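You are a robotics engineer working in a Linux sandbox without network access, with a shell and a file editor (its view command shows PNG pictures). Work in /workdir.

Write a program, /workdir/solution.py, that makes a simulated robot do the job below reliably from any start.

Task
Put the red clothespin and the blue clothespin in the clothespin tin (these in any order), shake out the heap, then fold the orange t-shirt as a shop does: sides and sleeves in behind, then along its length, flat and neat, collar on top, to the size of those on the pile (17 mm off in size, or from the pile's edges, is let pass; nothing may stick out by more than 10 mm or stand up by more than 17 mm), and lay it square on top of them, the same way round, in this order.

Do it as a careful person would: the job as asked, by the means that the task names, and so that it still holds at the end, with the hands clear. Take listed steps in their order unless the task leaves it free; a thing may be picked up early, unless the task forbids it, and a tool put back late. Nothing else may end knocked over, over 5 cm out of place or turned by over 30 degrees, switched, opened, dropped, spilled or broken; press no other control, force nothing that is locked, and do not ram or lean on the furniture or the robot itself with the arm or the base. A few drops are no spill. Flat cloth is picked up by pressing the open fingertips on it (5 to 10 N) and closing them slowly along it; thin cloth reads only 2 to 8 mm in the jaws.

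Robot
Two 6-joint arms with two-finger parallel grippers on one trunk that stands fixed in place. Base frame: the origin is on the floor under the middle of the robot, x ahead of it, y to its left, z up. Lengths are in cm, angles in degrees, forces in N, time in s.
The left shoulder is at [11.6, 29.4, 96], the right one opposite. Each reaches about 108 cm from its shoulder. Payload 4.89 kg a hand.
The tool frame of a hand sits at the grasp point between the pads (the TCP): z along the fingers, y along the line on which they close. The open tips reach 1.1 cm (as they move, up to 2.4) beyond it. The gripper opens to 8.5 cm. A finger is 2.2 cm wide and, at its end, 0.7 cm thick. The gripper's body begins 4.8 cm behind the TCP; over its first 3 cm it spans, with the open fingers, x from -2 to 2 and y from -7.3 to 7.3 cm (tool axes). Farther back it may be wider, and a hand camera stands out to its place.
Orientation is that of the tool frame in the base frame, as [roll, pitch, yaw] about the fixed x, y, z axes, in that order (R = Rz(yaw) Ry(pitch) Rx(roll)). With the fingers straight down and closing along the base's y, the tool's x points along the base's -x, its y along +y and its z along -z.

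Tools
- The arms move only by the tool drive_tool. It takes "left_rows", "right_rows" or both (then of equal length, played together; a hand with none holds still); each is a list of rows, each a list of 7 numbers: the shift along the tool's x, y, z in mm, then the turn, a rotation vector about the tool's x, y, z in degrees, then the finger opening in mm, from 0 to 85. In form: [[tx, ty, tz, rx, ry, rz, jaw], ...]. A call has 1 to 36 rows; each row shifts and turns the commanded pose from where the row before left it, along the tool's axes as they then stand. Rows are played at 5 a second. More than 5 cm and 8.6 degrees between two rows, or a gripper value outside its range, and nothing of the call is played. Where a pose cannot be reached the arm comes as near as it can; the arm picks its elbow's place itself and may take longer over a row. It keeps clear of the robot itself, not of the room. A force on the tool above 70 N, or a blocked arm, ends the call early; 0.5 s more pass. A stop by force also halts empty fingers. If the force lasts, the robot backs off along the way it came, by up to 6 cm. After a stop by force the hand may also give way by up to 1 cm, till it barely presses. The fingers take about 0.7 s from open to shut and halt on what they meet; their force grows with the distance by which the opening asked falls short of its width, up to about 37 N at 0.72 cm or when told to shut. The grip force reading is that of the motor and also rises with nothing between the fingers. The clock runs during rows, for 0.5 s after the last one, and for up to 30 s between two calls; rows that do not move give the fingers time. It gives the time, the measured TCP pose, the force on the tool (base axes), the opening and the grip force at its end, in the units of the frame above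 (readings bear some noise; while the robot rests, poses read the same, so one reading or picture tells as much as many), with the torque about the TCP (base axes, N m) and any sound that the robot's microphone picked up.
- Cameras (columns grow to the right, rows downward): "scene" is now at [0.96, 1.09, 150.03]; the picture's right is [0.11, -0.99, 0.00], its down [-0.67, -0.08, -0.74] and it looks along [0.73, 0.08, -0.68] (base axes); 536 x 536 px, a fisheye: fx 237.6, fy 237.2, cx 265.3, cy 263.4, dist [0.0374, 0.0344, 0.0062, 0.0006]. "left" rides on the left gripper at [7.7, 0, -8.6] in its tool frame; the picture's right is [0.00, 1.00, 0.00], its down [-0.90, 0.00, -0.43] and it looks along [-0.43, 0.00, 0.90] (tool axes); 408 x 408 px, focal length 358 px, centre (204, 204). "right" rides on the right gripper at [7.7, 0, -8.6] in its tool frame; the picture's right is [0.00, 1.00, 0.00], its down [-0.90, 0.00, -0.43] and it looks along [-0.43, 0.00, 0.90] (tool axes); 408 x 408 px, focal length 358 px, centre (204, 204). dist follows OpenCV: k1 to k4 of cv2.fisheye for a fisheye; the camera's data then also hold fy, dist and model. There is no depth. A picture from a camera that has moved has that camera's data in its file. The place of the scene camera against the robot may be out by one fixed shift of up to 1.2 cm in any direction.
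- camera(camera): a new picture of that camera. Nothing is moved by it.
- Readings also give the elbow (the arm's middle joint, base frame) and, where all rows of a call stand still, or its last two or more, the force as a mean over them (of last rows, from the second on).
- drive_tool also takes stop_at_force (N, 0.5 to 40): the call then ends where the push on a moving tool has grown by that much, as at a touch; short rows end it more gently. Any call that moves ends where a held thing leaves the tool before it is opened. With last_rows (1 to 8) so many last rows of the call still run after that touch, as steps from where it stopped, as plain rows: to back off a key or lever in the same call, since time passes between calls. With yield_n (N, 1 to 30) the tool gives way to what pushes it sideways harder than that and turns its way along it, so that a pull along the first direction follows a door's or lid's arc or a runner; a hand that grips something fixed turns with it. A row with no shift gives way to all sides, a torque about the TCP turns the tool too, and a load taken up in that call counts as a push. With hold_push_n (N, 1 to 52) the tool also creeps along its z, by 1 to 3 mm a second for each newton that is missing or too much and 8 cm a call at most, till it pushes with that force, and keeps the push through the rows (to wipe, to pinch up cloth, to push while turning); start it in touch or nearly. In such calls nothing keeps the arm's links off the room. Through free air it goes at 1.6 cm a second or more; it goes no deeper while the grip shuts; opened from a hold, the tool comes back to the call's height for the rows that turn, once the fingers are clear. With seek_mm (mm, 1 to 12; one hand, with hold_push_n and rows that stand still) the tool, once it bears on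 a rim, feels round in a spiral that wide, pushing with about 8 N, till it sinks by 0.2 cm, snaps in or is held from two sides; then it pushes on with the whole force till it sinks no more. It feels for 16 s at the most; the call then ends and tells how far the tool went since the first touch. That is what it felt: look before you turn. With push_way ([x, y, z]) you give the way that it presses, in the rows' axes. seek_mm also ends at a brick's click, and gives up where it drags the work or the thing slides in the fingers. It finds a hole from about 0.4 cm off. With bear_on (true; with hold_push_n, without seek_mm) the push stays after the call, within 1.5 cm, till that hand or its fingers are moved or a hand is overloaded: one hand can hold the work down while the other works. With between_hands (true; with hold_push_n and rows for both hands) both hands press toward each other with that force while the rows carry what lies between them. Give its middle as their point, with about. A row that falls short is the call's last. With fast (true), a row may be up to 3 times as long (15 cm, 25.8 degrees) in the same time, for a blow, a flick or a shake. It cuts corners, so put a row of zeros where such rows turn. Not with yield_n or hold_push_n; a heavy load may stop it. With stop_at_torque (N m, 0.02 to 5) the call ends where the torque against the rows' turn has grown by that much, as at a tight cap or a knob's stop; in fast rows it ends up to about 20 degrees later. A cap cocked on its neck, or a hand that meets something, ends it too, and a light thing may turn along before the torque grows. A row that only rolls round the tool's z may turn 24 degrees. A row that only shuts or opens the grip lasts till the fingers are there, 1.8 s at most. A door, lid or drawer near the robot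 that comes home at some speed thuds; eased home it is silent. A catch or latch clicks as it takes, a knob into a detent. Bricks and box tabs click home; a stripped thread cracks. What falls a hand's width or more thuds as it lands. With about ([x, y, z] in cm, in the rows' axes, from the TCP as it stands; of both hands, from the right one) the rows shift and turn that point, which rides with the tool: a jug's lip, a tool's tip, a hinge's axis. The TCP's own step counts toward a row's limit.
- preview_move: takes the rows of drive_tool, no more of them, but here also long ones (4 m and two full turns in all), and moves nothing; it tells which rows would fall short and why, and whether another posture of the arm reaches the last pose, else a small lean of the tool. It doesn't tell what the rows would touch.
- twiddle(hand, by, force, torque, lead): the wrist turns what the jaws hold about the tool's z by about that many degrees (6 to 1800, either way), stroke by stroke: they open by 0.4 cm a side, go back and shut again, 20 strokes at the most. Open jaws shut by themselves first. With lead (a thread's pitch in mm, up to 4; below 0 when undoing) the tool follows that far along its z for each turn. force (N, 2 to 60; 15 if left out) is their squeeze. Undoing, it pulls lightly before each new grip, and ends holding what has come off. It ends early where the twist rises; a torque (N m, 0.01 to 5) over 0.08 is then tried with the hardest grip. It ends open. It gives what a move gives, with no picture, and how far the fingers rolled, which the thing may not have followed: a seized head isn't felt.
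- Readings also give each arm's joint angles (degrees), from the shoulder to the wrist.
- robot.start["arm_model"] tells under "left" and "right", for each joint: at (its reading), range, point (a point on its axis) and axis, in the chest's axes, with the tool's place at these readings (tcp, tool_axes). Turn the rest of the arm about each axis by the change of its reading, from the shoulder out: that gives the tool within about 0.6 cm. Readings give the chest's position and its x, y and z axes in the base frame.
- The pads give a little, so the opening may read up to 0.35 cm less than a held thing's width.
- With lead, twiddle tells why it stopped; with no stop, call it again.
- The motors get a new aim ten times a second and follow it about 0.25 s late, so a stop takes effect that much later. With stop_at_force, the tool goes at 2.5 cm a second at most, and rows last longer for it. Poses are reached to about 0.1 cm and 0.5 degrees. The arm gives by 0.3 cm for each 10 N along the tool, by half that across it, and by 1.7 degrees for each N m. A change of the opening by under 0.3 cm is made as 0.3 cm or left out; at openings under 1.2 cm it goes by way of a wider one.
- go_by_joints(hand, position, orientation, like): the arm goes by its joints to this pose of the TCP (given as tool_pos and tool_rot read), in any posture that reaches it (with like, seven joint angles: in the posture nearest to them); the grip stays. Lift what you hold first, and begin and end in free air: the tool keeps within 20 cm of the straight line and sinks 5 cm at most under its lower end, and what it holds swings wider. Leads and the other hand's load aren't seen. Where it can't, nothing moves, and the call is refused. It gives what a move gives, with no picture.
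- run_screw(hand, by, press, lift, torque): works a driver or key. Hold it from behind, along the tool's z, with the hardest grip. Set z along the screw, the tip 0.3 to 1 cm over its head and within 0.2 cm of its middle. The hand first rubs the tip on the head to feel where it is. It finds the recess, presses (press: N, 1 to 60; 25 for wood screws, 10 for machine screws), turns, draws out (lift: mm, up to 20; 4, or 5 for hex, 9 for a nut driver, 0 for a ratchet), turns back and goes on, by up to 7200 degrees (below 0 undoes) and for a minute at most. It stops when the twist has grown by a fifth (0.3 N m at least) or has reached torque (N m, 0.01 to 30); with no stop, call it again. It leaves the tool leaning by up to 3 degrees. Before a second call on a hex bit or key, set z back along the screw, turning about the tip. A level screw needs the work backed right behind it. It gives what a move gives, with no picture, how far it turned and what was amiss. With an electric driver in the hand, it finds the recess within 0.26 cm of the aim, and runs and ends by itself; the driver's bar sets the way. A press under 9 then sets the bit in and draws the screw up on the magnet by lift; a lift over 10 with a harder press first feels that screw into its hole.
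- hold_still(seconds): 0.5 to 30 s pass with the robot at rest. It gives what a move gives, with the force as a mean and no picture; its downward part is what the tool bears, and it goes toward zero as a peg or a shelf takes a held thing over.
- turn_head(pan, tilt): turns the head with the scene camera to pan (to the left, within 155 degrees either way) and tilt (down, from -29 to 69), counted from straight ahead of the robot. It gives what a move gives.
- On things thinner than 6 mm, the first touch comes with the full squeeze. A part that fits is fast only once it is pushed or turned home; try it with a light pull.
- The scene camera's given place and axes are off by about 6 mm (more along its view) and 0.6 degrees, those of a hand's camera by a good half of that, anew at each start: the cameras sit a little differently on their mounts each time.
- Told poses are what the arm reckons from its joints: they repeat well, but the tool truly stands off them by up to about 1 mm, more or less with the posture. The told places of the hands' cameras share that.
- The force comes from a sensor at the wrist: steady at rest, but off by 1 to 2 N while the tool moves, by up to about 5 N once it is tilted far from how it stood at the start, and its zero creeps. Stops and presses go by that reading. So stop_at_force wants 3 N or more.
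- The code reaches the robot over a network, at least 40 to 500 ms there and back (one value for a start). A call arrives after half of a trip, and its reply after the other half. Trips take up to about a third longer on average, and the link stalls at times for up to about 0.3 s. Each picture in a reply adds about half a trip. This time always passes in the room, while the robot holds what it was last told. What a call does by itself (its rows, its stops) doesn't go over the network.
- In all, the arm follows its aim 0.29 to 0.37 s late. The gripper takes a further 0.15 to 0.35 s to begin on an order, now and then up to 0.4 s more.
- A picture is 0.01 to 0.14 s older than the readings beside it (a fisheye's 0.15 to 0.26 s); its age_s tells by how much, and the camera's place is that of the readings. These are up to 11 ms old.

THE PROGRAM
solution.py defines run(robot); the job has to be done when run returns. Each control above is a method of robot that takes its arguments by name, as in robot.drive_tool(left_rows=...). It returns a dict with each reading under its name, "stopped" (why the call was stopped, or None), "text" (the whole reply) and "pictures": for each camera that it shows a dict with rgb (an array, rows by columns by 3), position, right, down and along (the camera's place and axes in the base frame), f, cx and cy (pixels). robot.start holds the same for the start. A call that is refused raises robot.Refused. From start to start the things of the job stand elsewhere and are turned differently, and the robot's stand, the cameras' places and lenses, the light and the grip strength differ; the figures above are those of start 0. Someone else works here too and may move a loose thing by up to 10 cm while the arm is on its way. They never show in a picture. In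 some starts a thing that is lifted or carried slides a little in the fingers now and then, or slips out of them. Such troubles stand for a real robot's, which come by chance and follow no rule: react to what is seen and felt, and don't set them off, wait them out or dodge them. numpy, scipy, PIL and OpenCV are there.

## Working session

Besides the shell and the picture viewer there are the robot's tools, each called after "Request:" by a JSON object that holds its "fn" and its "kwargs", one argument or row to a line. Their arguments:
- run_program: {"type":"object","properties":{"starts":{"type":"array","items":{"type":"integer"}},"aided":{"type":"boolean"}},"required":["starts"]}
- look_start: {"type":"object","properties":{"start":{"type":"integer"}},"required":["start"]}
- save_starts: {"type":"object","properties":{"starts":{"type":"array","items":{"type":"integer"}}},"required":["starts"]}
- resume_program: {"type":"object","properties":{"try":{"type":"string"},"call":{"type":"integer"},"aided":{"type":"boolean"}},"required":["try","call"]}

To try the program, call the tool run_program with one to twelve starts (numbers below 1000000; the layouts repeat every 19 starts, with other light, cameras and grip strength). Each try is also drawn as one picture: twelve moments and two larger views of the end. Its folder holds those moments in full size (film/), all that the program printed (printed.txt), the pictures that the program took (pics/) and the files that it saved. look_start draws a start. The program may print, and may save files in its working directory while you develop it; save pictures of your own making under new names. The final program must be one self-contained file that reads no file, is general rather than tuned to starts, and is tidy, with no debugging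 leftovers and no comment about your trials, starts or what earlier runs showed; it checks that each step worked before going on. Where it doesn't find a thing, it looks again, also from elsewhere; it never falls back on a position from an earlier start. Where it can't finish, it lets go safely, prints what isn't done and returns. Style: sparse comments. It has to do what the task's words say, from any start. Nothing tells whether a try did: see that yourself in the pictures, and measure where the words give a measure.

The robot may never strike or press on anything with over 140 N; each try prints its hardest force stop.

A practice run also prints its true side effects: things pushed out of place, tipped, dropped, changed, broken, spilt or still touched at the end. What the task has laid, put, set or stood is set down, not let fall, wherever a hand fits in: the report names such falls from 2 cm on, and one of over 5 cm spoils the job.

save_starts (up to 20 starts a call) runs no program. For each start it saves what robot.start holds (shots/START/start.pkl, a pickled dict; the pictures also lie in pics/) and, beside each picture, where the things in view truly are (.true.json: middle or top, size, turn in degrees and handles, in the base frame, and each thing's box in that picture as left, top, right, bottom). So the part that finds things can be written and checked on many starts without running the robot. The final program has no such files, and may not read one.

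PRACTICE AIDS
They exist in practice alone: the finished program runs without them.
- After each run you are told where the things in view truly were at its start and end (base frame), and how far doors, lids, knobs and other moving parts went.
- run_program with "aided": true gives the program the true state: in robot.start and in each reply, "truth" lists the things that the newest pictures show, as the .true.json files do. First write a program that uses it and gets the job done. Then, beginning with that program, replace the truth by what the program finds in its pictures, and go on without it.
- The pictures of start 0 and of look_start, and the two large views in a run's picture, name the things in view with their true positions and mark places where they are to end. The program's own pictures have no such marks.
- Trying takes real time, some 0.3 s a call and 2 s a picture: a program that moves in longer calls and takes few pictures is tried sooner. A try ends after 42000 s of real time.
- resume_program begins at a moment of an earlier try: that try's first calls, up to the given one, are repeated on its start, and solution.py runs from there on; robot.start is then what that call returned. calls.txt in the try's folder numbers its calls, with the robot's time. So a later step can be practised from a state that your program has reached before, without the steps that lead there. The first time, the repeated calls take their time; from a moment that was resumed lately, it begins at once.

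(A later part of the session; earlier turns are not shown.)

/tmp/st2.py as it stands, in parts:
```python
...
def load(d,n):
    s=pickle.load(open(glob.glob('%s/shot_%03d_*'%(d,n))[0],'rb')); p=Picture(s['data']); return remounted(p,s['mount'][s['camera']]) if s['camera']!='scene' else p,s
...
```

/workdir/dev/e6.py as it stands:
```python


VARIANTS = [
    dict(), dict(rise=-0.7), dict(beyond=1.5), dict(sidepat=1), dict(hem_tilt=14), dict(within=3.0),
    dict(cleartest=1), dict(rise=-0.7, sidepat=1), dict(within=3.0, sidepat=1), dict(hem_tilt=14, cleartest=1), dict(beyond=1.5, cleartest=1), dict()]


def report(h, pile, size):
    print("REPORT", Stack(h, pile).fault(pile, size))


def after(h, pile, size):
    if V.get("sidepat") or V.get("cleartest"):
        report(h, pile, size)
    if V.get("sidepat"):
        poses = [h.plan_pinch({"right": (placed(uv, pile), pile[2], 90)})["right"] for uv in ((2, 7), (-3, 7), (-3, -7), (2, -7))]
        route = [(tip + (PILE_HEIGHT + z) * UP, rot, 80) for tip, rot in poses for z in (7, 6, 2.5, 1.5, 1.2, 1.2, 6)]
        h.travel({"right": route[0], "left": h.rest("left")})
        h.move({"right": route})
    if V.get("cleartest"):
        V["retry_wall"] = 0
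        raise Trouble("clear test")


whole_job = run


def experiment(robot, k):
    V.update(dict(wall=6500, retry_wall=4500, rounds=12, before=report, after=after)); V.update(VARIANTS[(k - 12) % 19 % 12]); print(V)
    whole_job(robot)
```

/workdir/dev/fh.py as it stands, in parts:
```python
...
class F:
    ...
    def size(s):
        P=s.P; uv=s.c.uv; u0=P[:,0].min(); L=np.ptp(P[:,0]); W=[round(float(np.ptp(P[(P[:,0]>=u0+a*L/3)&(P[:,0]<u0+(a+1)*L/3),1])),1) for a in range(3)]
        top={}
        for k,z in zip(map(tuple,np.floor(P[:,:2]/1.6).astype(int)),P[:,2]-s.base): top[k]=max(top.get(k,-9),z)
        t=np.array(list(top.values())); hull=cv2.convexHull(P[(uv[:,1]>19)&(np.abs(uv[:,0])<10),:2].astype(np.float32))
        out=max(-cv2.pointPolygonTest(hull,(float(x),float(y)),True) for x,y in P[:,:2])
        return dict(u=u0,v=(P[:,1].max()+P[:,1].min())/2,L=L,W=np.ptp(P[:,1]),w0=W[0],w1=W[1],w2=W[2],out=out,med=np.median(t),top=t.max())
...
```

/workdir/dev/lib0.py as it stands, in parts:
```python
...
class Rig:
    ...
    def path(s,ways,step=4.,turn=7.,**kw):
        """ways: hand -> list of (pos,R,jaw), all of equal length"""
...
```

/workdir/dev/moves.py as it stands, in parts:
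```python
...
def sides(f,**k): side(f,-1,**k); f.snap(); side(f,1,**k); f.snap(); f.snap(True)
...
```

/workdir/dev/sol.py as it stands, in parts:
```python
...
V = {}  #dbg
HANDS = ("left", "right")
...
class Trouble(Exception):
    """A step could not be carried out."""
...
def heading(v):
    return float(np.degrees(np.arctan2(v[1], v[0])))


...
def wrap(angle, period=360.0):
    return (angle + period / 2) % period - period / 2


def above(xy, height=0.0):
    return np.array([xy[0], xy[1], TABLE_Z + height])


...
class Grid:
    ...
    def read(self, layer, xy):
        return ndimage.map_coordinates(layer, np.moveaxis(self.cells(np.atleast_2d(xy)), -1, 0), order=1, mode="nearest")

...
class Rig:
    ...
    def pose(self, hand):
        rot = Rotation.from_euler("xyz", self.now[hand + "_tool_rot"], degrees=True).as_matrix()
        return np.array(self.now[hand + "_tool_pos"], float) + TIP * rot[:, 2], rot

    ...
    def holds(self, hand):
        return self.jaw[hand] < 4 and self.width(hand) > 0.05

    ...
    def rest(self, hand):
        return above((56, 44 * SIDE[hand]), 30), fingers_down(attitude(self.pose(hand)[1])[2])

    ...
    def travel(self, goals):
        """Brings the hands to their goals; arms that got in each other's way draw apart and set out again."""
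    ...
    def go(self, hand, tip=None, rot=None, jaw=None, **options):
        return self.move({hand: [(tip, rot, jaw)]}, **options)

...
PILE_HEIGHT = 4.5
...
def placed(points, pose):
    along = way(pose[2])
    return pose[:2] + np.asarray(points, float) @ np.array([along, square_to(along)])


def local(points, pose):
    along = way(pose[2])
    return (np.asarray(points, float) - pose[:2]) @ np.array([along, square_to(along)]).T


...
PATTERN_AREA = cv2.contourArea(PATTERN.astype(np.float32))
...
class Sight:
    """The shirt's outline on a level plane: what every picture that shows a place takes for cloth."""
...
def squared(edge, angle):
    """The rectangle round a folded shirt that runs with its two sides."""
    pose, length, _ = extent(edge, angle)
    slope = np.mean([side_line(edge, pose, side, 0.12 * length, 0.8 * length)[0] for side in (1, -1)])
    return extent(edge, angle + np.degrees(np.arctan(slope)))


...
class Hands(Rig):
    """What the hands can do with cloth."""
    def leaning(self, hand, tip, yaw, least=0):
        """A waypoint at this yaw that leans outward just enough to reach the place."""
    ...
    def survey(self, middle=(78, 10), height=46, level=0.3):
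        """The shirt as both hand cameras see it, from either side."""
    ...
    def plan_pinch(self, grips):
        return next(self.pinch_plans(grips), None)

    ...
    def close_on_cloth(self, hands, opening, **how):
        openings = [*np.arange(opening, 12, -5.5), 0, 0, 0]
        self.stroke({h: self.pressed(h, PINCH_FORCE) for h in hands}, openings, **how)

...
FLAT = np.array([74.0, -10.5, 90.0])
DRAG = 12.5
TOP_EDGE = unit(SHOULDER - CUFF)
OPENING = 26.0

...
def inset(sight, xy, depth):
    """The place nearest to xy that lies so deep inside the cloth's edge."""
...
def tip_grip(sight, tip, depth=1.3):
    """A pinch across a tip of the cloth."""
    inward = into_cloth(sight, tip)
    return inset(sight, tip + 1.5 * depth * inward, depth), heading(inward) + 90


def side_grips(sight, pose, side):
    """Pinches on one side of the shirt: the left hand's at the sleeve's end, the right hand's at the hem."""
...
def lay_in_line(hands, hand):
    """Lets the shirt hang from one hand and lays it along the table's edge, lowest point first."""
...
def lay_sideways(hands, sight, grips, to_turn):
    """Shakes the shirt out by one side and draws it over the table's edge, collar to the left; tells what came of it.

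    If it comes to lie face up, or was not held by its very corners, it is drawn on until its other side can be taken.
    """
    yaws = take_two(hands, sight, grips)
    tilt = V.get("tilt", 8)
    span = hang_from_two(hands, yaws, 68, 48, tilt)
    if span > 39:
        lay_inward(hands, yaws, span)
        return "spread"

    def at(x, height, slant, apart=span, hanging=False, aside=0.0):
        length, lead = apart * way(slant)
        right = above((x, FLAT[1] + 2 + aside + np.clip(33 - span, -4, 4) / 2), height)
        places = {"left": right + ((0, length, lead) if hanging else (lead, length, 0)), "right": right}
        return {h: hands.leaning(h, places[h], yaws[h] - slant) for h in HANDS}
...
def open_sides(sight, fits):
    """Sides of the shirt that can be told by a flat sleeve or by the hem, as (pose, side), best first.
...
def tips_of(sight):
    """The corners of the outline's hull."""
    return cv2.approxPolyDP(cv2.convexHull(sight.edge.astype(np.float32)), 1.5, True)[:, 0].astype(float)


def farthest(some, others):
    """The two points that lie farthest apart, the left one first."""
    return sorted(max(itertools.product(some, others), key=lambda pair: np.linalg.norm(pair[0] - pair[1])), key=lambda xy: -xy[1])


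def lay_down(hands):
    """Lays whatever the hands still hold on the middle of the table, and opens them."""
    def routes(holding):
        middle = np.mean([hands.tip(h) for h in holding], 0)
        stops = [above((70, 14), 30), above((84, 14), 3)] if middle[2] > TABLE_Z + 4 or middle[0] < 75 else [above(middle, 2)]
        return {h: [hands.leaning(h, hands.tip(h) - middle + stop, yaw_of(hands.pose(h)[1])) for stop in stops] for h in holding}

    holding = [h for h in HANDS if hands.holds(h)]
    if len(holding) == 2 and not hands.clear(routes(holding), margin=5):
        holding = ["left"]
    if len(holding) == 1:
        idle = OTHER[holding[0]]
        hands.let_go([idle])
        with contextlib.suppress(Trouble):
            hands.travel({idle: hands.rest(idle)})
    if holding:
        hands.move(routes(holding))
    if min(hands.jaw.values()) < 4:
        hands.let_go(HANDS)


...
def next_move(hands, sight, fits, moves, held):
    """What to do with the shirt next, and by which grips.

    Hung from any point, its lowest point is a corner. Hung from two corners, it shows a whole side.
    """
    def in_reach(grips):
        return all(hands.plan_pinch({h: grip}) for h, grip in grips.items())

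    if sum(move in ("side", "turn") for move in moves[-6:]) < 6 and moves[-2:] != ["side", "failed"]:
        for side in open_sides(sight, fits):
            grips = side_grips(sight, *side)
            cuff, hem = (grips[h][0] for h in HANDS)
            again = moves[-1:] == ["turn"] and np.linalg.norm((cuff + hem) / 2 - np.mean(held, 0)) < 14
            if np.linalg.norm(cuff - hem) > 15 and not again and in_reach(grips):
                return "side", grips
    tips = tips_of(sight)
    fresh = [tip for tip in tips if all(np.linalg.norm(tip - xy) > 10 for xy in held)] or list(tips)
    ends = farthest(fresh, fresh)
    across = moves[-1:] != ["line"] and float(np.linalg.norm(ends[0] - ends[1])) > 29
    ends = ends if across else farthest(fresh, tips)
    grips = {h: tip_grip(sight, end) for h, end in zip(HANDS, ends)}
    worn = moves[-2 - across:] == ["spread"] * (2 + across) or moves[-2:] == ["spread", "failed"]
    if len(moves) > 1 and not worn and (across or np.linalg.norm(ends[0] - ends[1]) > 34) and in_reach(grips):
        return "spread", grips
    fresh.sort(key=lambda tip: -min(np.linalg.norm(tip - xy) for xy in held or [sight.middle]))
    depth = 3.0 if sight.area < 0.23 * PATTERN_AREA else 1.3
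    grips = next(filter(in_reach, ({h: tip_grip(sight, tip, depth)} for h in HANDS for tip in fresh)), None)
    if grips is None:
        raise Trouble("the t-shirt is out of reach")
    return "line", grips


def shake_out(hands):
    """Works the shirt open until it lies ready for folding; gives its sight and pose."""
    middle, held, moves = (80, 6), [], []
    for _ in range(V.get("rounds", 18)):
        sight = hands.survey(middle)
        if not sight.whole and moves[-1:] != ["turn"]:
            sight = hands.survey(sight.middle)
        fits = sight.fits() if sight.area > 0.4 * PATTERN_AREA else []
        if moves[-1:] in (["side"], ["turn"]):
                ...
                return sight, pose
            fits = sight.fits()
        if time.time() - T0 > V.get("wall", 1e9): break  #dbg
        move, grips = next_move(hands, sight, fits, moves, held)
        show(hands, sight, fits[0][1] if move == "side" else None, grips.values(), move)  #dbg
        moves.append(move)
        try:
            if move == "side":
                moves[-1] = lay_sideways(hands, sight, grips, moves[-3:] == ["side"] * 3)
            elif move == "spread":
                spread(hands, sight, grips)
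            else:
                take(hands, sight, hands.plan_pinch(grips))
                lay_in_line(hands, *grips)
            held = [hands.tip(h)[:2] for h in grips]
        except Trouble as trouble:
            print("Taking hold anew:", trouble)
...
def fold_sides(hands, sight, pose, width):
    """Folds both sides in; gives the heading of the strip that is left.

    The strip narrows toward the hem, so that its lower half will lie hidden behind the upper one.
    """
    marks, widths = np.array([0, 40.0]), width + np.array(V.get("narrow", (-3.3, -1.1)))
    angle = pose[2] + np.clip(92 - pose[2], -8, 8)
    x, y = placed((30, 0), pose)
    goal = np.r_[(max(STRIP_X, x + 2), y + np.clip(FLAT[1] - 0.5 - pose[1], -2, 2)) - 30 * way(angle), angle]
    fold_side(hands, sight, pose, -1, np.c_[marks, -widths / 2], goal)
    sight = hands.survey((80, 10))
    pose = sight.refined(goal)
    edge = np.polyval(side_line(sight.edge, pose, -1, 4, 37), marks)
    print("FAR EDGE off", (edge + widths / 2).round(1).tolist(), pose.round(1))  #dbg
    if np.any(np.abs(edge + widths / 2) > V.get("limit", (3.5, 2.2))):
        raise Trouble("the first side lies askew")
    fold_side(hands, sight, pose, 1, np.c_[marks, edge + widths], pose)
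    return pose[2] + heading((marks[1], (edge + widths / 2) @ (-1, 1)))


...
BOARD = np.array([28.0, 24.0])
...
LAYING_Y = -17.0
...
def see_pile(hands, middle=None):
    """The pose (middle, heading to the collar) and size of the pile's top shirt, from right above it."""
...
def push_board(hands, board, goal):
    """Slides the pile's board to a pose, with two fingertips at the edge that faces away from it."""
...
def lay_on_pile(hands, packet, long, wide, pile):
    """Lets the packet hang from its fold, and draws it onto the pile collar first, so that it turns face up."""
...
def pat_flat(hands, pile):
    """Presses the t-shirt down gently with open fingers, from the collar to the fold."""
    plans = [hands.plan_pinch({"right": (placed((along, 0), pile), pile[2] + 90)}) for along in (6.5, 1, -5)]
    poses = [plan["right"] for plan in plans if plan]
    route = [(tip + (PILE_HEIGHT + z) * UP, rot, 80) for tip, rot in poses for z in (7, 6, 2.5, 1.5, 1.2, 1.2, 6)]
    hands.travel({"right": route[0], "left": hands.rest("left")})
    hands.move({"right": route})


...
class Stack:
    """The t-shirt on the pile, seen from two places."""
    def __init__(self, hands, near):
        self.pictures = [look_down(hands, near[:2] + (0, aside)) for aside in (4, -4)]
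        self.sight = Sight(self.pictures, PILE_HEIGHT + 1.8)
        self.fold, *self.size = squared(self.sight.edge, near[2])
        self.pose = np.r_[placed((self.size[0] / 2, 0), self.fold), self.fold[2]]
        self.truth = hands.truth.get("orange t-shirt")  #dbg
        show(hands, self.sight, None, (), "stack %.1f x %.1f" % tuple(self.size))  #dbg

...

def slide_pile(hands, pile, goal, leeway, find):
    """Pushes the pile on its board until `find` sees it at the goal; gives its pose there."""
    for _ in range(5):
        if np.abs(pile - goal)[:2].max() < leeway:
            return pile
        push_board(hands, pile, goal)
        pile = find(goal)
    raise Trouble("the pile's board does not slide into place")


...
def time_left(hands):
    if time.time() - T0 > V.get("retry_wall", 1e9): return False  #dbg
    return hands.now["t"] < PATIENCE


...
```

```bash
cd /workdir/runs; cat /tmp/fl.py; cat /tmp/sc.py; for k in 32 36 37 38 39 40 41 42; do grep "^STACK" 011_start$k/log.txt | tail -1 | cut -c1-700; grep "^PILE" 011_start$k/log.txt | tail -1 | cut -c1-260; done
```

```text
import sys; sys.path.insert(0,'/tmp'); from ang import *
for d in sys.argv[1:]:
  log=open(f'/workdir/runs/{d}/log.txt').read(); ms=re.findall(r'SIGHT (\d+) \d+ \w+ stack',log)
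  if not ms: continue
  n=int(ms[min(1,len(ms)-1)]); a,b=pic(d,n-2),pic(d,n-1); pl=re.findall(r'PILE \[(.*?)\] (\S+)',log[:log.index('LAY {')])[-1]; pile=np.r_[[float(x) for x in pl[0].split()],float(pl[1])]
  S=Sight([a,b],6.3); q,l,w=squared(S.edge,pile[2]); T=b.truth['orange t-shirt']; fa,fo=foldang(S.edge,q); e=local(S.edge,q)
  ink=local(S.ink,q); ink=ink[np.abs(ink[:,1])<8]; nk=local(T['neck'][:2],q)
  out=[(s*(e[:,1]-np.polyval(side_line(S.edge,q,s,.12*l,.8*l),e[:,0]))).max() for s in(1,-1)]
  print(d[-2:],'L %.1f W %.1f fold at %.1f (pile u %.1f) neck %s face %.1f'%(l,w,fo,local(placed((fo,0),q),pile)[0],nk.round(1),nk[0]+1.3),'hem',[round(local(c[:2],q)[0],1).item() for c in T['own_corners'][:2]],'ink',round(len(ink)*.04),np.median(ink,0).round(1),'neck-ink %.1f'%(nk[0]-np.median(ink[:,0])),'out',np.round(out,1),'cam',(b.place[2]-74).round(1))
import sys; sys.path.insert(0,'/tmp'); from ang import *; import sol
for d in sys.argv[1:]:
  log=open(f'/workdir/runs/{d}/log.txt').read(); ms=re.findall(r'SIGHT (\d+) \d+ \w+ stack',log)
  for n in map(int,ms[:2]):
    ps=[pic(d,n-2),pic(d,n-1)]; T=ps[1].truth.get('orange t-shirt'); pl=re.findall(r'PILE \[(.*?)\] (\S+) (\S+) (\S+)',log[:log.index('LAY {')])[-1]; pile=np.r_[[float(x) for x in pl[0].split()],float(pl[1])]
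    sol.look_down=lambda *a: ps.pop(0); sol.show=lambda *a: 0
    class H: truth={'orange t-shirt':T and round(T['top_z']-79,1)}
    import io; o=io.StringIO()
    with contextlib.redirect_stdout(o): f=Stack(H,pile).fault(pile,np.array(pl[2:],float)+.7)
    print(d[-2:],*o.getvalue().split('\n')[:2],f)
STACK [22.6 18.9] [22.6 18.8] [-0.1 -0.6] -0.2 [[-0.1, -0.5], [-0.2, -0.6], [-0.1, -0.6], [-0.1, -0.7]] out 0.2 hump 1.1 {'name': 'orange t-shirt', 'centre': [81.4, -18.1, 80.3], 'corners': [[73.8, -28.3, 81.2], [93.9, -25.0, 80.2], [89.1, -6.9, 80.9], [69.3, -12.8, 80.8]], 'top_z': 82.2, 'own_corners': [[88.7, -12.9, 79.9], [92.7, -18.5, 79.5], [82.1, -14.5, 79.6], [83.8, -20.9, 80.3]], 'lies_open': 0.28, 'neck': [92.2, -16.2, 79.2]}
PILE [ 82.08 -17.57] 12.4 21.9 18.1 {'name': 'folded blue t-shirt', 'centre': [82.2, -17.4, 77.9], 'size': [18.9, 22.9, 2.1], 'yaw': -78.0, 'tilt': 0, 'foot_top_z': [76.9, 79.0]}
STACK [22.6 18.8] [22.7 18.8] [ 0.2 -0. ] 0.4 [[0.2, -0.1], [0.3, -0.1], [0.1, 0.1], [0.2, 0.0]] out 0.2 hump 1.0 {'name': 'orange t-shirt', 'centre': [76.2, -17.1, 80.3], 'corners': [[66.0, -25.3, 80.3], [87.4, -26.3, 80.6], [86.1, -8.0, 80.6], [66.7, -8.8, 80.2]], 'top_z': 82.2, 'own_corners': [[84.5, -15.2, 79.5], [86.3, -22.1, 79.5], [79.1, -15.5, 80.0], [77.8, -21.1, 81.2]], 'lies_open': 0.28, 'neck': [87.6, -17.5, 79.1]}
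PILE [ 76.81 -17.21] -1.2 21.9 18.1 {'name': 'folded blue t-shirt', 'centre': [76.9, -17.3, 77.9], 'size': [18.9, 22.9, 2.1], 'yaw': -91.0, 'tilt': 0, 'foot_top_z': [76.9, 79.0]}
STACK [23.1 18.8] [22.7 18.8] [ 0.5 -0.1] 0.6 [[0.2, -0.2], [0.4, -0.2], [0.6, -0.0], [0.8, 0.0]] out 0.2 hump 1.1 {'name': 'orange t-shirt', 'centre': [77.7, -17.6, 80.4], 'corners': [[68.8, -25.7, 81.4], [89.7, -25.4, 80.4], [86.5, -7.2, 79.1], [66.7, -10.1, 81.0]], 'top_z': 82.5, 'own_corners': [[84.8, -15.2, 79.9], [88.3, -23.6, 79.7], [78.1, -14.9, 79.8], [82.9, -20.0, 80.6]], 'lies_open': 0.27, 'neck': [89.3, -18.8, 79.1]}
PILE [ 78.01 -17.28] 4.0 22.0 18.2 {'name': 'folded blue t-shirt', 'centre': [78.1, -17.3, 77.9], 'size': [18.9, 22.9, 2.1], 'yaw': -87.0, 'tilt': 0, 'foot_top_z': [76.9, 79.0]}
STACK [21.2 18. ] [22.8 19.1] [-0.4 -0.3] 3.6 [[-0.1, -1.5], [1.0, -0.4], [-1.8, -0.2], [-0.7, 0.9]] out 0.1 hump 0.4 {'name': 'orange t-shirt', 'centre': [81.5, -17.0, 80.3], 'corners': [[90.3, -28.2, 79.7], [92.7, -10.0, 80.8], [72.6, -7.7, 81.0], [70.5, -23.7, 80.1]], 'top_z': 82.2, 'own_corners': [[91.0, -15.4, 80.2], [91.7, -21.9, 79.5], [85.0, -13.6, 80.2], [83.7, -22.8, 80.8]], 'lies_open': 0.27, 'neck': [92.3, -19.8, 79.2]}
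PILE [ 82.01 -17.1 ] -12.2 22.2 18.4 {'name': 'folded blue t-shirt', 'centre': [82.0, -17.2, 77.9], 'size': [18.9, 22.9, 2.1], 'yaw': -103.0, 'tilt': 0, 'foot_top_z': [76.9, 79.0]}
STACK [21.7 17.8] [22.3 18.6] [-0.1 -0.1] 1.9 [[-0.1, -0.8], [0.5, -0.0], [-0.7, -0.1], [-0.1, 0.7]] out 0.1 hump 0.9 {'name': 'orange t-shirt', 'centre': [75.3, -17.6, 80.3], 'corners': [[68.4, -28.8, 80.4], [87.4, -23.0, 81.4], [82.7, -6.4, 80.9], [63.5, -12.6, 80.4]], 'top_z': 82.2, 'own_corners': [[83.9, -12.8, 80.0], [84.5, -16.0, 79.8], [76.3, -12.6, 79.8], [78.6, -20.9, 80.2]], 'lies_open': 0.26, 'neck': [85.2, -14.0, 79.7]}
PILE [ 75.79 -17.5 ] 16.1 21.7 17.9 {'name': 'folded blue t-shirt', 'centre': [75.9, -17.5, 77.9], 'size': [18.9, 22.9, 2.1], 'yaw': -75.0, 'tilt': 0, 'foot_top_z': [76.9, 79.0]}
STACK [21.9 17.2] [22.3 18.7] [-0.2 -0.1] 2.8 [[-0.4, -1.4], [0.4, 0.1], [-0.9, -0.4], [-0.1, 1.2]] out 0.3 hump 0.9 {'name': 'orange t-shirt', 'centre': [75.0, -17.4, 80.3], 'corners': [[66.1, -26.3, 80.4], [86.3, -24.4, 80.6], [84.7, -8.2, 80.1], [64.4, -10.5, 80.4]], 'top_z': 82.3, 'own_corners': [[84.3, -14.2, 80.2], [83.7, -17.8, 79.4], [77.0, -12.0, 79.9], [78.9, -21.1, 80.9]], 'lies_open': 0.25, 'neck': [85.5, -15.9, 79.7]}
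PILE [ 75.84 -17.24] 4.5 21.7 18.0 {'name': 'folded blue t-shirt', 'centre': [76.0, -17.2, 77.9], 'size': [18.9, 22.9, 2.1], 'yaw': -86.0, 'tilt': 0, 'foot_top_z': [76.9, 79.0]}
STACK [22.4 18.8] [22.7 19. ] [-0.4  0.3] -0.8 [[-0.0, 0.4], [-0.3, 0.6], [-0.4, 0.1], [-0.7, 0.2]] out 0.2 hump 1.0 {'name': 'orange t-shirt', 'centre': [80.9, -16.8, 80.3], 'corners': [[90.5, -27.3, 79.9], [92.5, -8.7, 79.6], [72.1, -7.5, 80.6], [70.1, -23.6, 80.1]], 'top_z': 82.0, 'own_corners': [[90.3, -15.3, 79.4], [89.6, -21.4, 79.8], [84.6, -14.6, 80.1], [84.2, -20.6, 80.3]], 'lies_open': 0.28, 'neck': [92.1, -17.4, 79.1]}
PILE [ 81.89 -16.89] -5.9 22.0 18.3 {'name': 'folded blue t-shirt', 'centre': [82.0, -17.1, 77.9], 'size': [18.9, 22.9, 2.1], 'yaw': -98.0, 'tilt': 0, 'foot_top_z': [76.9, 79.0]}
STACK [22.7 18.6] [22.8 18.9] [-0.3  0.4] 3.7 [[-0.8, -0.5], [0.4, -0.2], [-1.0, 0.9], [0.2, 1.2]] out 0.2 hump 0.7 {'name': 'orange t-shirt', 'centre': [80.7, -17.1, 80.3], 'corners': [[72.4, -26.7, 80.9], [92.9, -24.3, 79.4], [90.8, -7.0, 79.3], [69.5, -10.3, 80.5]], 'top_z': 82.2, 'own_corners': [[88.4, -12.5, 79.2], [89.9, -20.3, 79.1], [84.5, -11.8, 80.9], [83.3, -20.0, 81.2]], 'lies_open': 0.28, 'neck': [92.1, -14.5, 79.1]}
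PILE [ 81.78 -17.27] 5.2 22.0 18.3 {'name': 'folded blue t-shirt', 'centre': [81.9, -17.3, 77.9], 'size': [18.9, 22.9, 2.1], 'yaw': -86.0, 'tilt': 0, 'foot_top_z': [76.9, 79.0]}
```

```bash
cd /workdir/dev; python3 - <<'EOF'
import re
def sub(f,a,b):
    s=open(f).read(); assert s.count(a)==1,(f,a,s.count(a)); open(f,'w').write(s.replace(a,b))
f='src/60_stack.py'
sub(f,'''    """Presses the t-shirt down gently with open fingers, from the collar to the fold."""
    plans = [hands.plan_pinch({"right": (placed((along, 0), pile), pile[2] + 90)}) for along in (6.5, 1, -5)]
''','''    """Presses the t-shirt down gently with open fingers, down its middle and along its sides."""
    pats = [(along, 0, 90) for along in (6.5, 1, -5)] + [(-3, 7, 0), (2, 7, 0), (2, -7, 0), (-3, -7, 0)]
    plans = [hands.plan_pinch({"right": (placed(spot, pile), pile[2] + across, 45)}) for *spot, across in pats]
''')
sub(f,'''        self.fold, *self.size = squared(self.sight.edge, near[2])
''','''        self.fold, _, width = squared(self.sight.edge, near[2])
        collar_end = Sight(self.pictures, PILE_HEIGHT + 0.8).edge  # it lies lower than the rest
        self.size = np.array([local(collar_end, self.fold)[:, 0].max(), width])
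''')
s=open(f).read(); i=s.index('def slide_pile')
s=s[:i]+'''def slide_pile(hands, pile, goal, leeway, laid=None):
    """Pushes the pile on its board until it is seen at the goal; gives its pose there.

    Once the t-shirt is laid on it, that shows how the pile moves.
    """
    first = pile
    for _ in range(5):
        if np.abs(pile - goal)[:2].max() < leeway:
            return pile
        push_board(hands, pile, goal)
        if laid is None:
            pile = see_pile(hands, goal[:2])[0]
        else:
            shirt = Stack(hands, goal).pose
            pile = np.r_[placed(local(first[:2], laid.pose), shirt), shirt[2] + first[2] - laid.pose[2]]
    raise Trouble("the pile's board does not slide into place")


def draw_near(hands, pile):
    """Slides the pile to where both hands reach over it; gives its pose there."""
    angle = min(pile[2], 14)
    goal = np.array([np.clip(pile[0] - (LAYING_Y - pile[1]) * np.tan(np.radians(pile[2] + angle) / 2), 76, 82.5), LAYING_Y, angle])
    return slide_pile(hands, pile, goal, 2.5)


def clear_pile(hands, pile):
    """Takes the t-shirt off the pile's board, if it lies there, and lays it on the table; tells whether the pile is bare."""
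    with contextlib.suppress(Trouble, hands.robot.Refused):
        lay_down(hands)
        for along in (0, -4, 4, -2, 0):
            sight = hands.survey(pile[:2], level=PILE_HEIGHT)
            if not np.all(np.abs(local(sight.points, pile)) < BOARD / 2, axis=1).any():
                return True
            xy = inset(sight, placed((along, 6), pile), 3)
            top = hands.leaning("left", above(xy, 14), heading(xy - hands.arms["left"].foot))
            hands.travel({"left": (*top, 40), "right": hands.rest("right")})
            hands.go("left", above(xy), step=0.5, stop_at_force=4)
            hands.close_on_cloth(["left"], 40, lifts=(1.5, 4.5))
            if hands.holds("left"):
                lay_in_line(hands, "left")
    return False


def stack(hands, packet, wide, home, size):
    """Lays the folded t-shirt on the pile and slides the pile back to where it stood.

    A shirt that does not lie right is taken off again while there is time to fold it anew.
    """
    home = see_pile(hands, home[:2])[0]
    pile, laid = draw_near(hands, home), None
    try:
        lay_on_pile(hands, packet, size[0], wide, pile)
        V.get("before", lambda *_: 0)(hands, pile, size)  #dbg
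        pat_flat(hands, pile)
        laid = Stack(hands, pile)
        fault = laid.fault(pile, size)
        fault = V.get("after", lambda *_: 0)(hands, pile, size) or fault  #dbg
    except (Trouble, hands.robot.Refused) as trouble:
        fault = str(trouble)
    if fault and (laid is None or time_left(hands)):
        laid = None if clear_pile(hands, pile) else Stack(hands, pile)
        pile = pile if laid else see_pile(hands, pile[:2])[0]
    slide_pile(hands, pile, home, 1.2, laid)
    if fault:
        raise Trouble(fault)
'''
open(f,'w').write(s)

f='src/50_fold.py'
sub(f,'(-3.3, -1.1)','(-3.1, -0.6)')
sub(f,'(3.5, 2.2)','(3.5, 3.0)')

f='src/40_unfold.py'
s=open(f).read(); i=s.index('def farthest'); j=s.index('def lay_down'); s=s[:i]+s[j:]
i=s.index('    if sum(move in ("side", "turn")'); j=s.index('def shake_out')
s=s[:i]+'''    if sum(move in ("side", "turn") for move in moves[-6:]) < 6 and moves[-2:] != ["side", "failed"]:
        spent = moves[-1:] == ["turn"] or moves[-1:] == ["spread"] and np.linalg.norm(held[0] - held[1]) > LONGEST_SIDE
        for side in open_sides(sight, fits):
            grips = side_grips(sight, *side)
            cuff, hem = (grips[h][0] for h in HANDS)
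            again = spent and np.linalg.norm((cuff + hem) / 2 - np.mean(held, 0)) < 12
            if np.linalg.norm(cuff - hem) > 15 and not again and in_reach(grips):
                return "side", grips
    tips = sorted(tips_of(sight), key=lambda tip: -sum(np.linalg.norm(tip - xy) for xy in held or [sight.middle]))
    ends = sorted((tips[0], max(tips, key=lambda tip: np.linalg.norm(tip - tips[0]))), key=lambda xy: -xy[1])
    grips = {h: tip_grip(sight, end) for h, end in zip(HANDS, ends)}
    worn = moves[-3:] == ["spread"] * 3 or moves[-2:] == ["spread", "failed"]
    if len(moves) > 1 and not worn and np.linalg.norm(ends[0] - ends[1]) > (34 if moves[-1] == "line" else 27) and in_reach(grips):
        return "spread", grips
    depth = 3.0 if sight.area < 0.23 * PATTERN_AREA else 1.3
    grips = next(filter(in_reach, ({h: tip_grip(sight, tip, depth)} for h in HANDS for tip in tips)), None)
    if grips is None:
        raise Trouble("the t-shirt is out of reach")
    return "line", grips


'''+s[j:]
open(f,'w').write(s)
sub(f,'if span > 39:','if span > LONGEST_SIDE:')
sub(f,'DRAG = 12.5\n','DRAG = 12.5\nLONGEST_SIDE = 39.0\n')
sub(f,'moves[-3:] == ["side"] * 3)','moves[-3:] == ["side"] * 3)')
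EOF
cd ..; python3 dev/build.py dev/sol.py; cat > /tmp/ev3.py <<'EOF'
import sys; sys.path.insert(0,'/tmp'); from ang import *
import io
R_=pickle.load(open('/tmp/spreads.pkl','rb'))
class R: start=pickle.load(open('/workdir/shots/0/start.pkl','rb'))
h=Hands(R)
names=['hA','hB','cA','cB','nk']
def who(o,xy):
    P=np.vstack([o['corners'],o['neck']]); d=np.linalg.norm(P-xy,axis=1); i=np.argmin(d[:4])
    return '%s%.0f'%(names[i],d[i]) if d[i]<5 or d[4]>d[i] else 'nk%.0f'%d[4]
for o,s,fits in R_:
    held=[np.array([63,10+k*o['span']/2]) for k in (1,-1)]
    with contextlib.redirect_stdout(io.StringIO()) as f: m,g=next_move(h,s,fits,['line','line','spread'],held); had=bool(open_sides(s,fits))
    P=[v[0] for v in g.values()]
    if m!='side' or np.linalg.norm(np.mean(P,0)-(63,10))<17: print('%s:%d s%.0f'%(o['d'][1:3]+o['d'][9:],o['n'],o['span']),had,m,[who(o,p) for p in P],np.round(P).tolist(),'mid %.0f'%np.linalg.norm(np.mean(P,0)-(63,10)),len(P)>1 and 'twist %.0f'%wrap(90-heading(P[0]-P[1])))
EOF
python3 /tmp/ev3.py
```

```text
0810:9 s44 False spread ['hA2', 'cA2'] [[61.0, 29.0], [80.0, -5.0]] mid 8 twist -29
0810:14 s46 False spread ['cB2', 'cA4'] [[83.0, 21.0], [61.0, -13.0]] mid 11 twist 32
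0811:13 s48 False spread ['hA8', 'cB2'] [[62.0, 31.0], [78.0, 6.0]] mid 11 twist -32
086:11 s45 False spread ['cA2', 'hA0'] [[75.0, 21.0], [62.0, -10.0]] mid 7 twist 22
086:14 s40 False spread ['nk2', 'hA2'] [[62.0, 29.0], [71.0, -10.0]] mid 4 twist -12
087:9 s47 False spread ['cA3', 'hA9'] [[72.0, 25.0], [61.0, -8.0]] mid 4 twist 18
088:16 s36 False spread ['cB1', 'hA4'] [[63.0, 27.0], [85.0, 9.0]] mid 14 twist -50
089:9 s45 False spread ['cB1', 'cA4'] [[81.0, 23.0], [60.0, -6.0]] mid 7 twist 36
0914:68 s45 False spread ['cB3', 'cA2'] [[60.0, 30.0], [84.0, 6.0]] mid 12 twist -46
0915:41 s44 False spread ['nk3', 'cA0'] [[64.0, 31.0], [80.0, 9.0]] mid 14 twist -37
0915:43 s35 False spread ['cB2', 'cA0'] [[63.0, 26.0], [97.0, 3.0]] mid 18 twist -56
0916:30 s49 False spread ['cB2', 'cA5'] [[86.0, 12.0], [63.0, -13.0]] mid 16 twist 42
0916:32 s39 False spread ['hA3', 'cA6'] [[63.0, 28.0], [84.0, -9.0]] mid 11 twist -30
0916:36 s46 False spread ['cA1', 'hA6'] [[64.0, 32.0], [70.0, -8.0]] mid 4 twist -8
0916:38 s36 True side ['cA1', 'hB3'] [[63.0, 27.0], [61.0, -3.0]] mid 2 twist 3
1021:30 s38 False spread ['hA5', 'cA3'] [[65.0, 30.0], [81.0, -2.0]] mid 11 twist -27
1021:32 s43 False spread ['hA11', 'cB2'] [[63.0, 29.0], [86.0, 5.0]] mid 14 twist -44
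1021:34 s39 False spread ['hA1', 'cA1'] [[63.0, 29.0], [83.0, -7.0]] mid 10 twist -28
1022:30 s49 False spread ['cB2', 'cA2'] [[88.0, 21.0], [61.0, -11.0]] mid 12 twist 40
1025:30 s43 False spread ['hA1', 'cB1'] [[63.0, 30.0], [79.0, 7.0]] mid 12 twist -36
1026:30 s46 True side ['cB2', 'hA2'] [[84.0, 10.0], [63.0, 32.0]] mid 15 twist 136
1131:34 s41 False spread ['hA5', 'cB2'] [[62.0, 30.0], [80.0, 8.0]] mid 12 twist -39
1131:36 s40 True spread ['hA3', 'cA1'] [[63.0, 29.0], [89.0, 7.0]] mid 15 twist -50
1131:40 s43 False spread ['cA2', 'cB2'] [[66.0, 32.0], [81.0, -5.0]] mid 11 twist -23
1131:42 s50 False spread ['cA2', 'hB2'] [[65.0, 35.0], [78.0, 5.0]] mid 13 twist -24
1135:30 s45 True spread ['hA3', 'cA2'] [[66.0, 33.0], [79.0, -9.0]] mid 10 twist -17
1135:36 s50 False spread ['cA6', 'cB2'] [[63.0, 33.0], [85.0, 2.0]] mid 13 twist -35
1135:38 s42 False spread ['cA5', 'hA2'] [[80.0, 30.0], [63.0, -12.0]] mid 9 twist 22
1139:34 s43 False spread ['hB8', 'nk9'] [[79.0, 14.0], [64.0, -11.0]] mid 12 twist 32
1141:30 s43 False spread ['cB2', 'cA2'] [[84.0, 23.0], [62.0, -10.0]] mid 11 twist 33
1142:30 s42 True side ['cA1', 'hB2'] [[84.0, 4.0], [62.0, -10.0]] mid 17 twist 57
```

```bash
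cd /workdir/runs; for d in 00[1-9]_* 01*; do [ -f $d/log.txt ] && grep -q "^TIN" $d/log.txt && echo "$d $(grep '^TIN' $d/log.txt | sed -E 's/TIN \[ *([0-9.-]{4})[0-9]* +([0-9.-]{4}).*/\1,\2/' | tr '\n' ' ') $(grep '^PILE' $d/log.txt | head -2 | sed -E 's/PILE \[ *([0-9.-]+) +([0-9.-]+).*/P\1,\2/' | tr '\n' ' ')"; done | awk 'NF>4' | tail -45; cat ../dev/e7.py
```

```text
009_start10 87.0,45.6 87.0,45.6 87.0,45.6 87.0,45.6 87.0,45.6 87.0,45.6 87.0,45.6 87.0,45.6 87.0,45.6  
009_start11 89.5,39.5 89.5,39.5 89.5,39.5 89.5,39.5 89.5,39.5 89.5,39.5 89.5,39.5 89.5,39.5 89.5,39.5  
009_start12 88.6,45.1 88.6,45.1 88.6,45.2 88.6,45.2 88.6,45.2 88.6,45.2 88.6,45.2  P80.04,-37.46 
009_start13 89.3,44.2 89.3,44.2 89.3,44.2 89.3,44.2  P86.1,-36.41 
009_start14 88.5,42.4 88.6,42.4 88.6,42.4  P78.66,-41.29 
009_start15 90.9,40.3 90.9,40.3 90.9,40.3 90.9,40.3  P86.71,-34.91 
009_start16 85.0,43.5 85.0,43.5 85.0,43.5  P76.96,-39.41 
009_start17 90.4,44.4 90.4,44.4 90.4,44.4  P76.08,-41.79 
009_start7 84.1,43.9 84.1,43.9 84.1,43.9  P89.42,-34.59 
009_start8 90.9,42.7 90.9,42.7 90.9,42.7  P83.12,-37.47 P83.09,-37.5 
009_start9 88.2,44.3 88.2,44.3 88.2,44.3  P79.45,-41.79 
010_start19 86.5,44.7 86.4,44.7 86.5,44.7  P83.02,-34.59 P83.02,-34.62 
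010_start20 TIN [90.  41.4] {} TIN [90.  41.4] {'blue': array([91.37895812, 41.35240041])} TIN [90.  41.4] {'blue': array([91.57936017, 41.33446852]), 'red': array([88.73272506, 41.01776156])}  P78.07,-35.36 P78.,-35.4 
010_start21 90.5,41.2 90.5,41.2 90.5,41.2  P75.79,-34.57 P75.79,-34.54 
010_start22 85.6,40.7 85.6,40.7 85.6,40.7  P86.49,-36.51 P86.5,-36.52 
010_start23 90.5,43.5 90.6,43.6 90.6,43.5  P84.48,-39.52 P84.45,-39.52 
010_start24 89.2,46.4 89.0,46.4 89.2,46.4  P86.96,-38.89 P87.01,-39. 
010_start25 86.8,43.4 86.8,43.5 86.8,43.5  P87.15,-29.89 P87.15,-29.88 
010_start26 TIN [84.   44.08] {} TIN [84.   44.07] {'blue': array([85.17521059, 43.81829122])} TIN [84.   44.08] {'blue': array([85.45231481, 43.96828704]), 'red': array([82.67404427, 43.89979879])}  P89.45,-34.61 P89.45,-34.62 
010_start27 90.9,43.1 90.9,43.1 90.9,43.1  P83.,-37.38 P83.01,-37.34 
010_start28 88.4,44.2 88.5,44.2 88.4,44.2 88.4,44.2  P79.46,-41.88 P79.43,-41.81 
010_start29 87.0,45.6 87.0,45.6 87.0,45.6 87.0,45.6  P78.42,-29.81 P78.37,-29.82 
010_start30 89.4,39.5 89.4,39.5 89.4,39.5  P76.56,-40. P76.49,-40.01 
011_start31 TIN [88.67 45.  ] {} 88.6,45.0 TIN [88.67 45.  ] {'blue': array([90.02336904, 44.85277507])} TIN [88.67 45.  ] {'blue': array([90.3195099 , 44.95230914]), 'red': array([87.55761958, 45.00011123])}  P80.13,-37.28 
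011_start32 89.2,44.2 89.2,44.2 89.2,44.2  P86.06,-36.78 P86.06,-36.77 
011_start33 88.5,42.6 88.5,42.6 88.5,42.6 88.5,42.6  P78.65,-41.42 
011_start34 90.9,40.0 90.9,40.0 90.9,40.0  P86.79,-34.98 
011_start35 85.3,43.5 85.3,43.5 85.3,43.5  P76.91,-39.39 
011_start36 90.4,44.6 90.5,44.6 90.5,44.6  P76.22,-41.91 P76.16,-41.89 
011_start37 TIN [84.   43.68] {} TIN [84.   43.68] {'blue': array([85.37871025, 43.77535336])} TIN [84.   43.68] {'blue': array([85.66958855, 43.74847943]), 'red': array([82.85460993, 43.60886525])}  P78.92,-31.58 P78.99,-31.53 
011_start38 86.6,44.7 86.6,44.7 86.6,44.7  P83.18,-34.52 P83.21,-34.58 
011_start39 TIN [90.   41.28] {} 89.9,41.2 89.9,41.2 89.9,41.2  P78.,-35.14 P77.99,-35.16 
011_start40 90.9,41.4 90.9,41.4 90.9,41.4  P75.86,-34.64 P75.86,-34.62 
011_start41 85.6,40.6 85.6,40.6 85.6,40.6  P86.43,-36.52 P86.44,-36.5 
011_start42 90.5,43.8 90.5,43.8 90.6,43.6  P84.56,-39.54 P84.56,-39.53 
import os
exec(open('/workdir/dev/e6.py').read())
def experiment(robot, k):
    V.update(dict(limit=6.0, rounds=3, before=report, after=after, lack=0.3)); V.update(VARIANTS[k % 12]); V.update(eval(os.environ.get('VV','{}')))
    globals()['PATIENCE'] = 50
    if k % 2: globals()['lies_flat'] = lambda *a: True
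    else:
        def quick(h):
            s = h.survey(); return smooth_out(h, s, s.fits()[0][1])
        globals()['shake_out'] = quick
    whole_job(robot)
    return robot.pile
```

```bash
cd /workdir/dev; grep -n "V\.get\|V\[" src/*.py | grep -v "#dbg" | cut -c1-220
```

```text
src/30_hands.py:169:            level = max(underside(rot, 26), underside(last, 26)) + V.get("brush", 0.3)
src/30_hands.py:178:        starts = {h: self.pressed(h, V.get("rub", PINCH_FORCE - 1) if shifts[h].any() else PINCH_FORCE + 2) for h in poses}
src/40_unfold.py:136:    tilt = V.get("tilt", 8)
src/40_unfold.py:148:    x, slant, eased = FLAT[0] + 12.6, V.get("slant", 14), max(span - 1.5, min(span, 30))
src/40_unfold.py:230:        sizes = {side: np.linalg.norm(lack) for side, lack in lacks.items() if V.get("lack", 1.2) < np.linalg.norm(lack) < worth[side]}
src/40_unfold.py:241:            pull = lack + V.get("overpull", 1.2) * unit(spots["right"] - spots["left"])
src/40_unfold.py:317:    for _ in range(V.get("rounds", 18)):
src/50_fold.py:22:        places += [places[-1] + np.r_[(run + more) * inward, rise] for more, rise in ((0, V.get("rise", -0.4)), (0.5, 5))]
src/50_fold.py:23:        leans = [lean_of(rot) + share * (-V.get("fold_lean", 35) * inward - lean_of(rot)) for share in [*shares, 1, 1]]
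src/50_fold.py:57:    inward, depth = -side * square_to(unit(end - start)), V.get("fold_inset", 1.2)
src/50_fold.py:67:        return fold_route(hands, poses, shifts, start, inward, V.get("level", 1.9) + 0.25 * side, 0.8, 10, 3.5)
src/50_fold.py:70:    hands.pinch(poses, V.get("fold_opening", 23), both(0.5 * inward), still=both(inward))
src/50_fold.py:79:    marks, widths = np.array([0, 40.0]), width + np.array(V.get("narrow", (-3.1, -0.6)))
src/50_fold.py:88:    if np.any(np.abs(edge + widths / 2) > V.get("limit", (3.5, 3.0))):
src/50_fold.py:102:                yield 2 * abs(tilt - V.get("hem_tilt", 8)) + 0.7 * abs(lean) + abs(yaw), (tip, rot), balls
src/50_fold.py:115:    if abs(wide - width) > V.get("limit", SIZE_LIMIT + 0.4):
src/50_fold.py:123:        spots[hand], shifts[hand] = placed((hem + V.get("hem_inset", 1.6), across), strip), -0.5 * max(hem - 0.6, 0) * inward
src/50_fold.py:128:        return fold_route(hands, poses, shifts, placed((COLLAR[0] - length, 0), strip), inward, 3.0, V.get("bend", 6.4), 15, 1.5)
src/50_fold.py:139:    if max(abs(long - length), abs(wide - width)) > V.get("limit", SIZE_LIMIT + 1):
src/60_stack.py:69:        lean = Rotation.from_rotvec([-SIDE[hand] * droop * V.get("roll", 12), -pitch, 0], degrees=True).as_matrix()
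src/60_stack.py:70:        poses[hand] = (middle + turn(UP, facing) @ turn([0, -1, 0], pitch) @ tip, turn(UP, facing) @ lean @ turn(UP, SIDE[hand] * droop * V.get("curl", 10)) @ rot)
src/60_stack.py:80:    end, over = placed((BITE - long / 2, 0), pile), placed((long / 2 - 2.5 + V.get("beyond", 3.0), 0), pile)
src/60_stack.py:81:    low, high = PILE_HEIGHT + 1.8, PILE_HEIGHT + long - BITE - V.get("sink", 1.5)
src/60_stack.py:84:        middle = above(start + share * (over - start), high + V.get("swing", 4.4))
src/60_stack.py:88:        steps.append(carried(hold, middle, pile[2], TAKE_LEAN + pitch + 8 * (1 - up), min(V.get("droop", 0.2) + 1.5 * up, 1)))
src/60_stack.py:94:    half = wide / 2 - V.get("within", 3.6)
```

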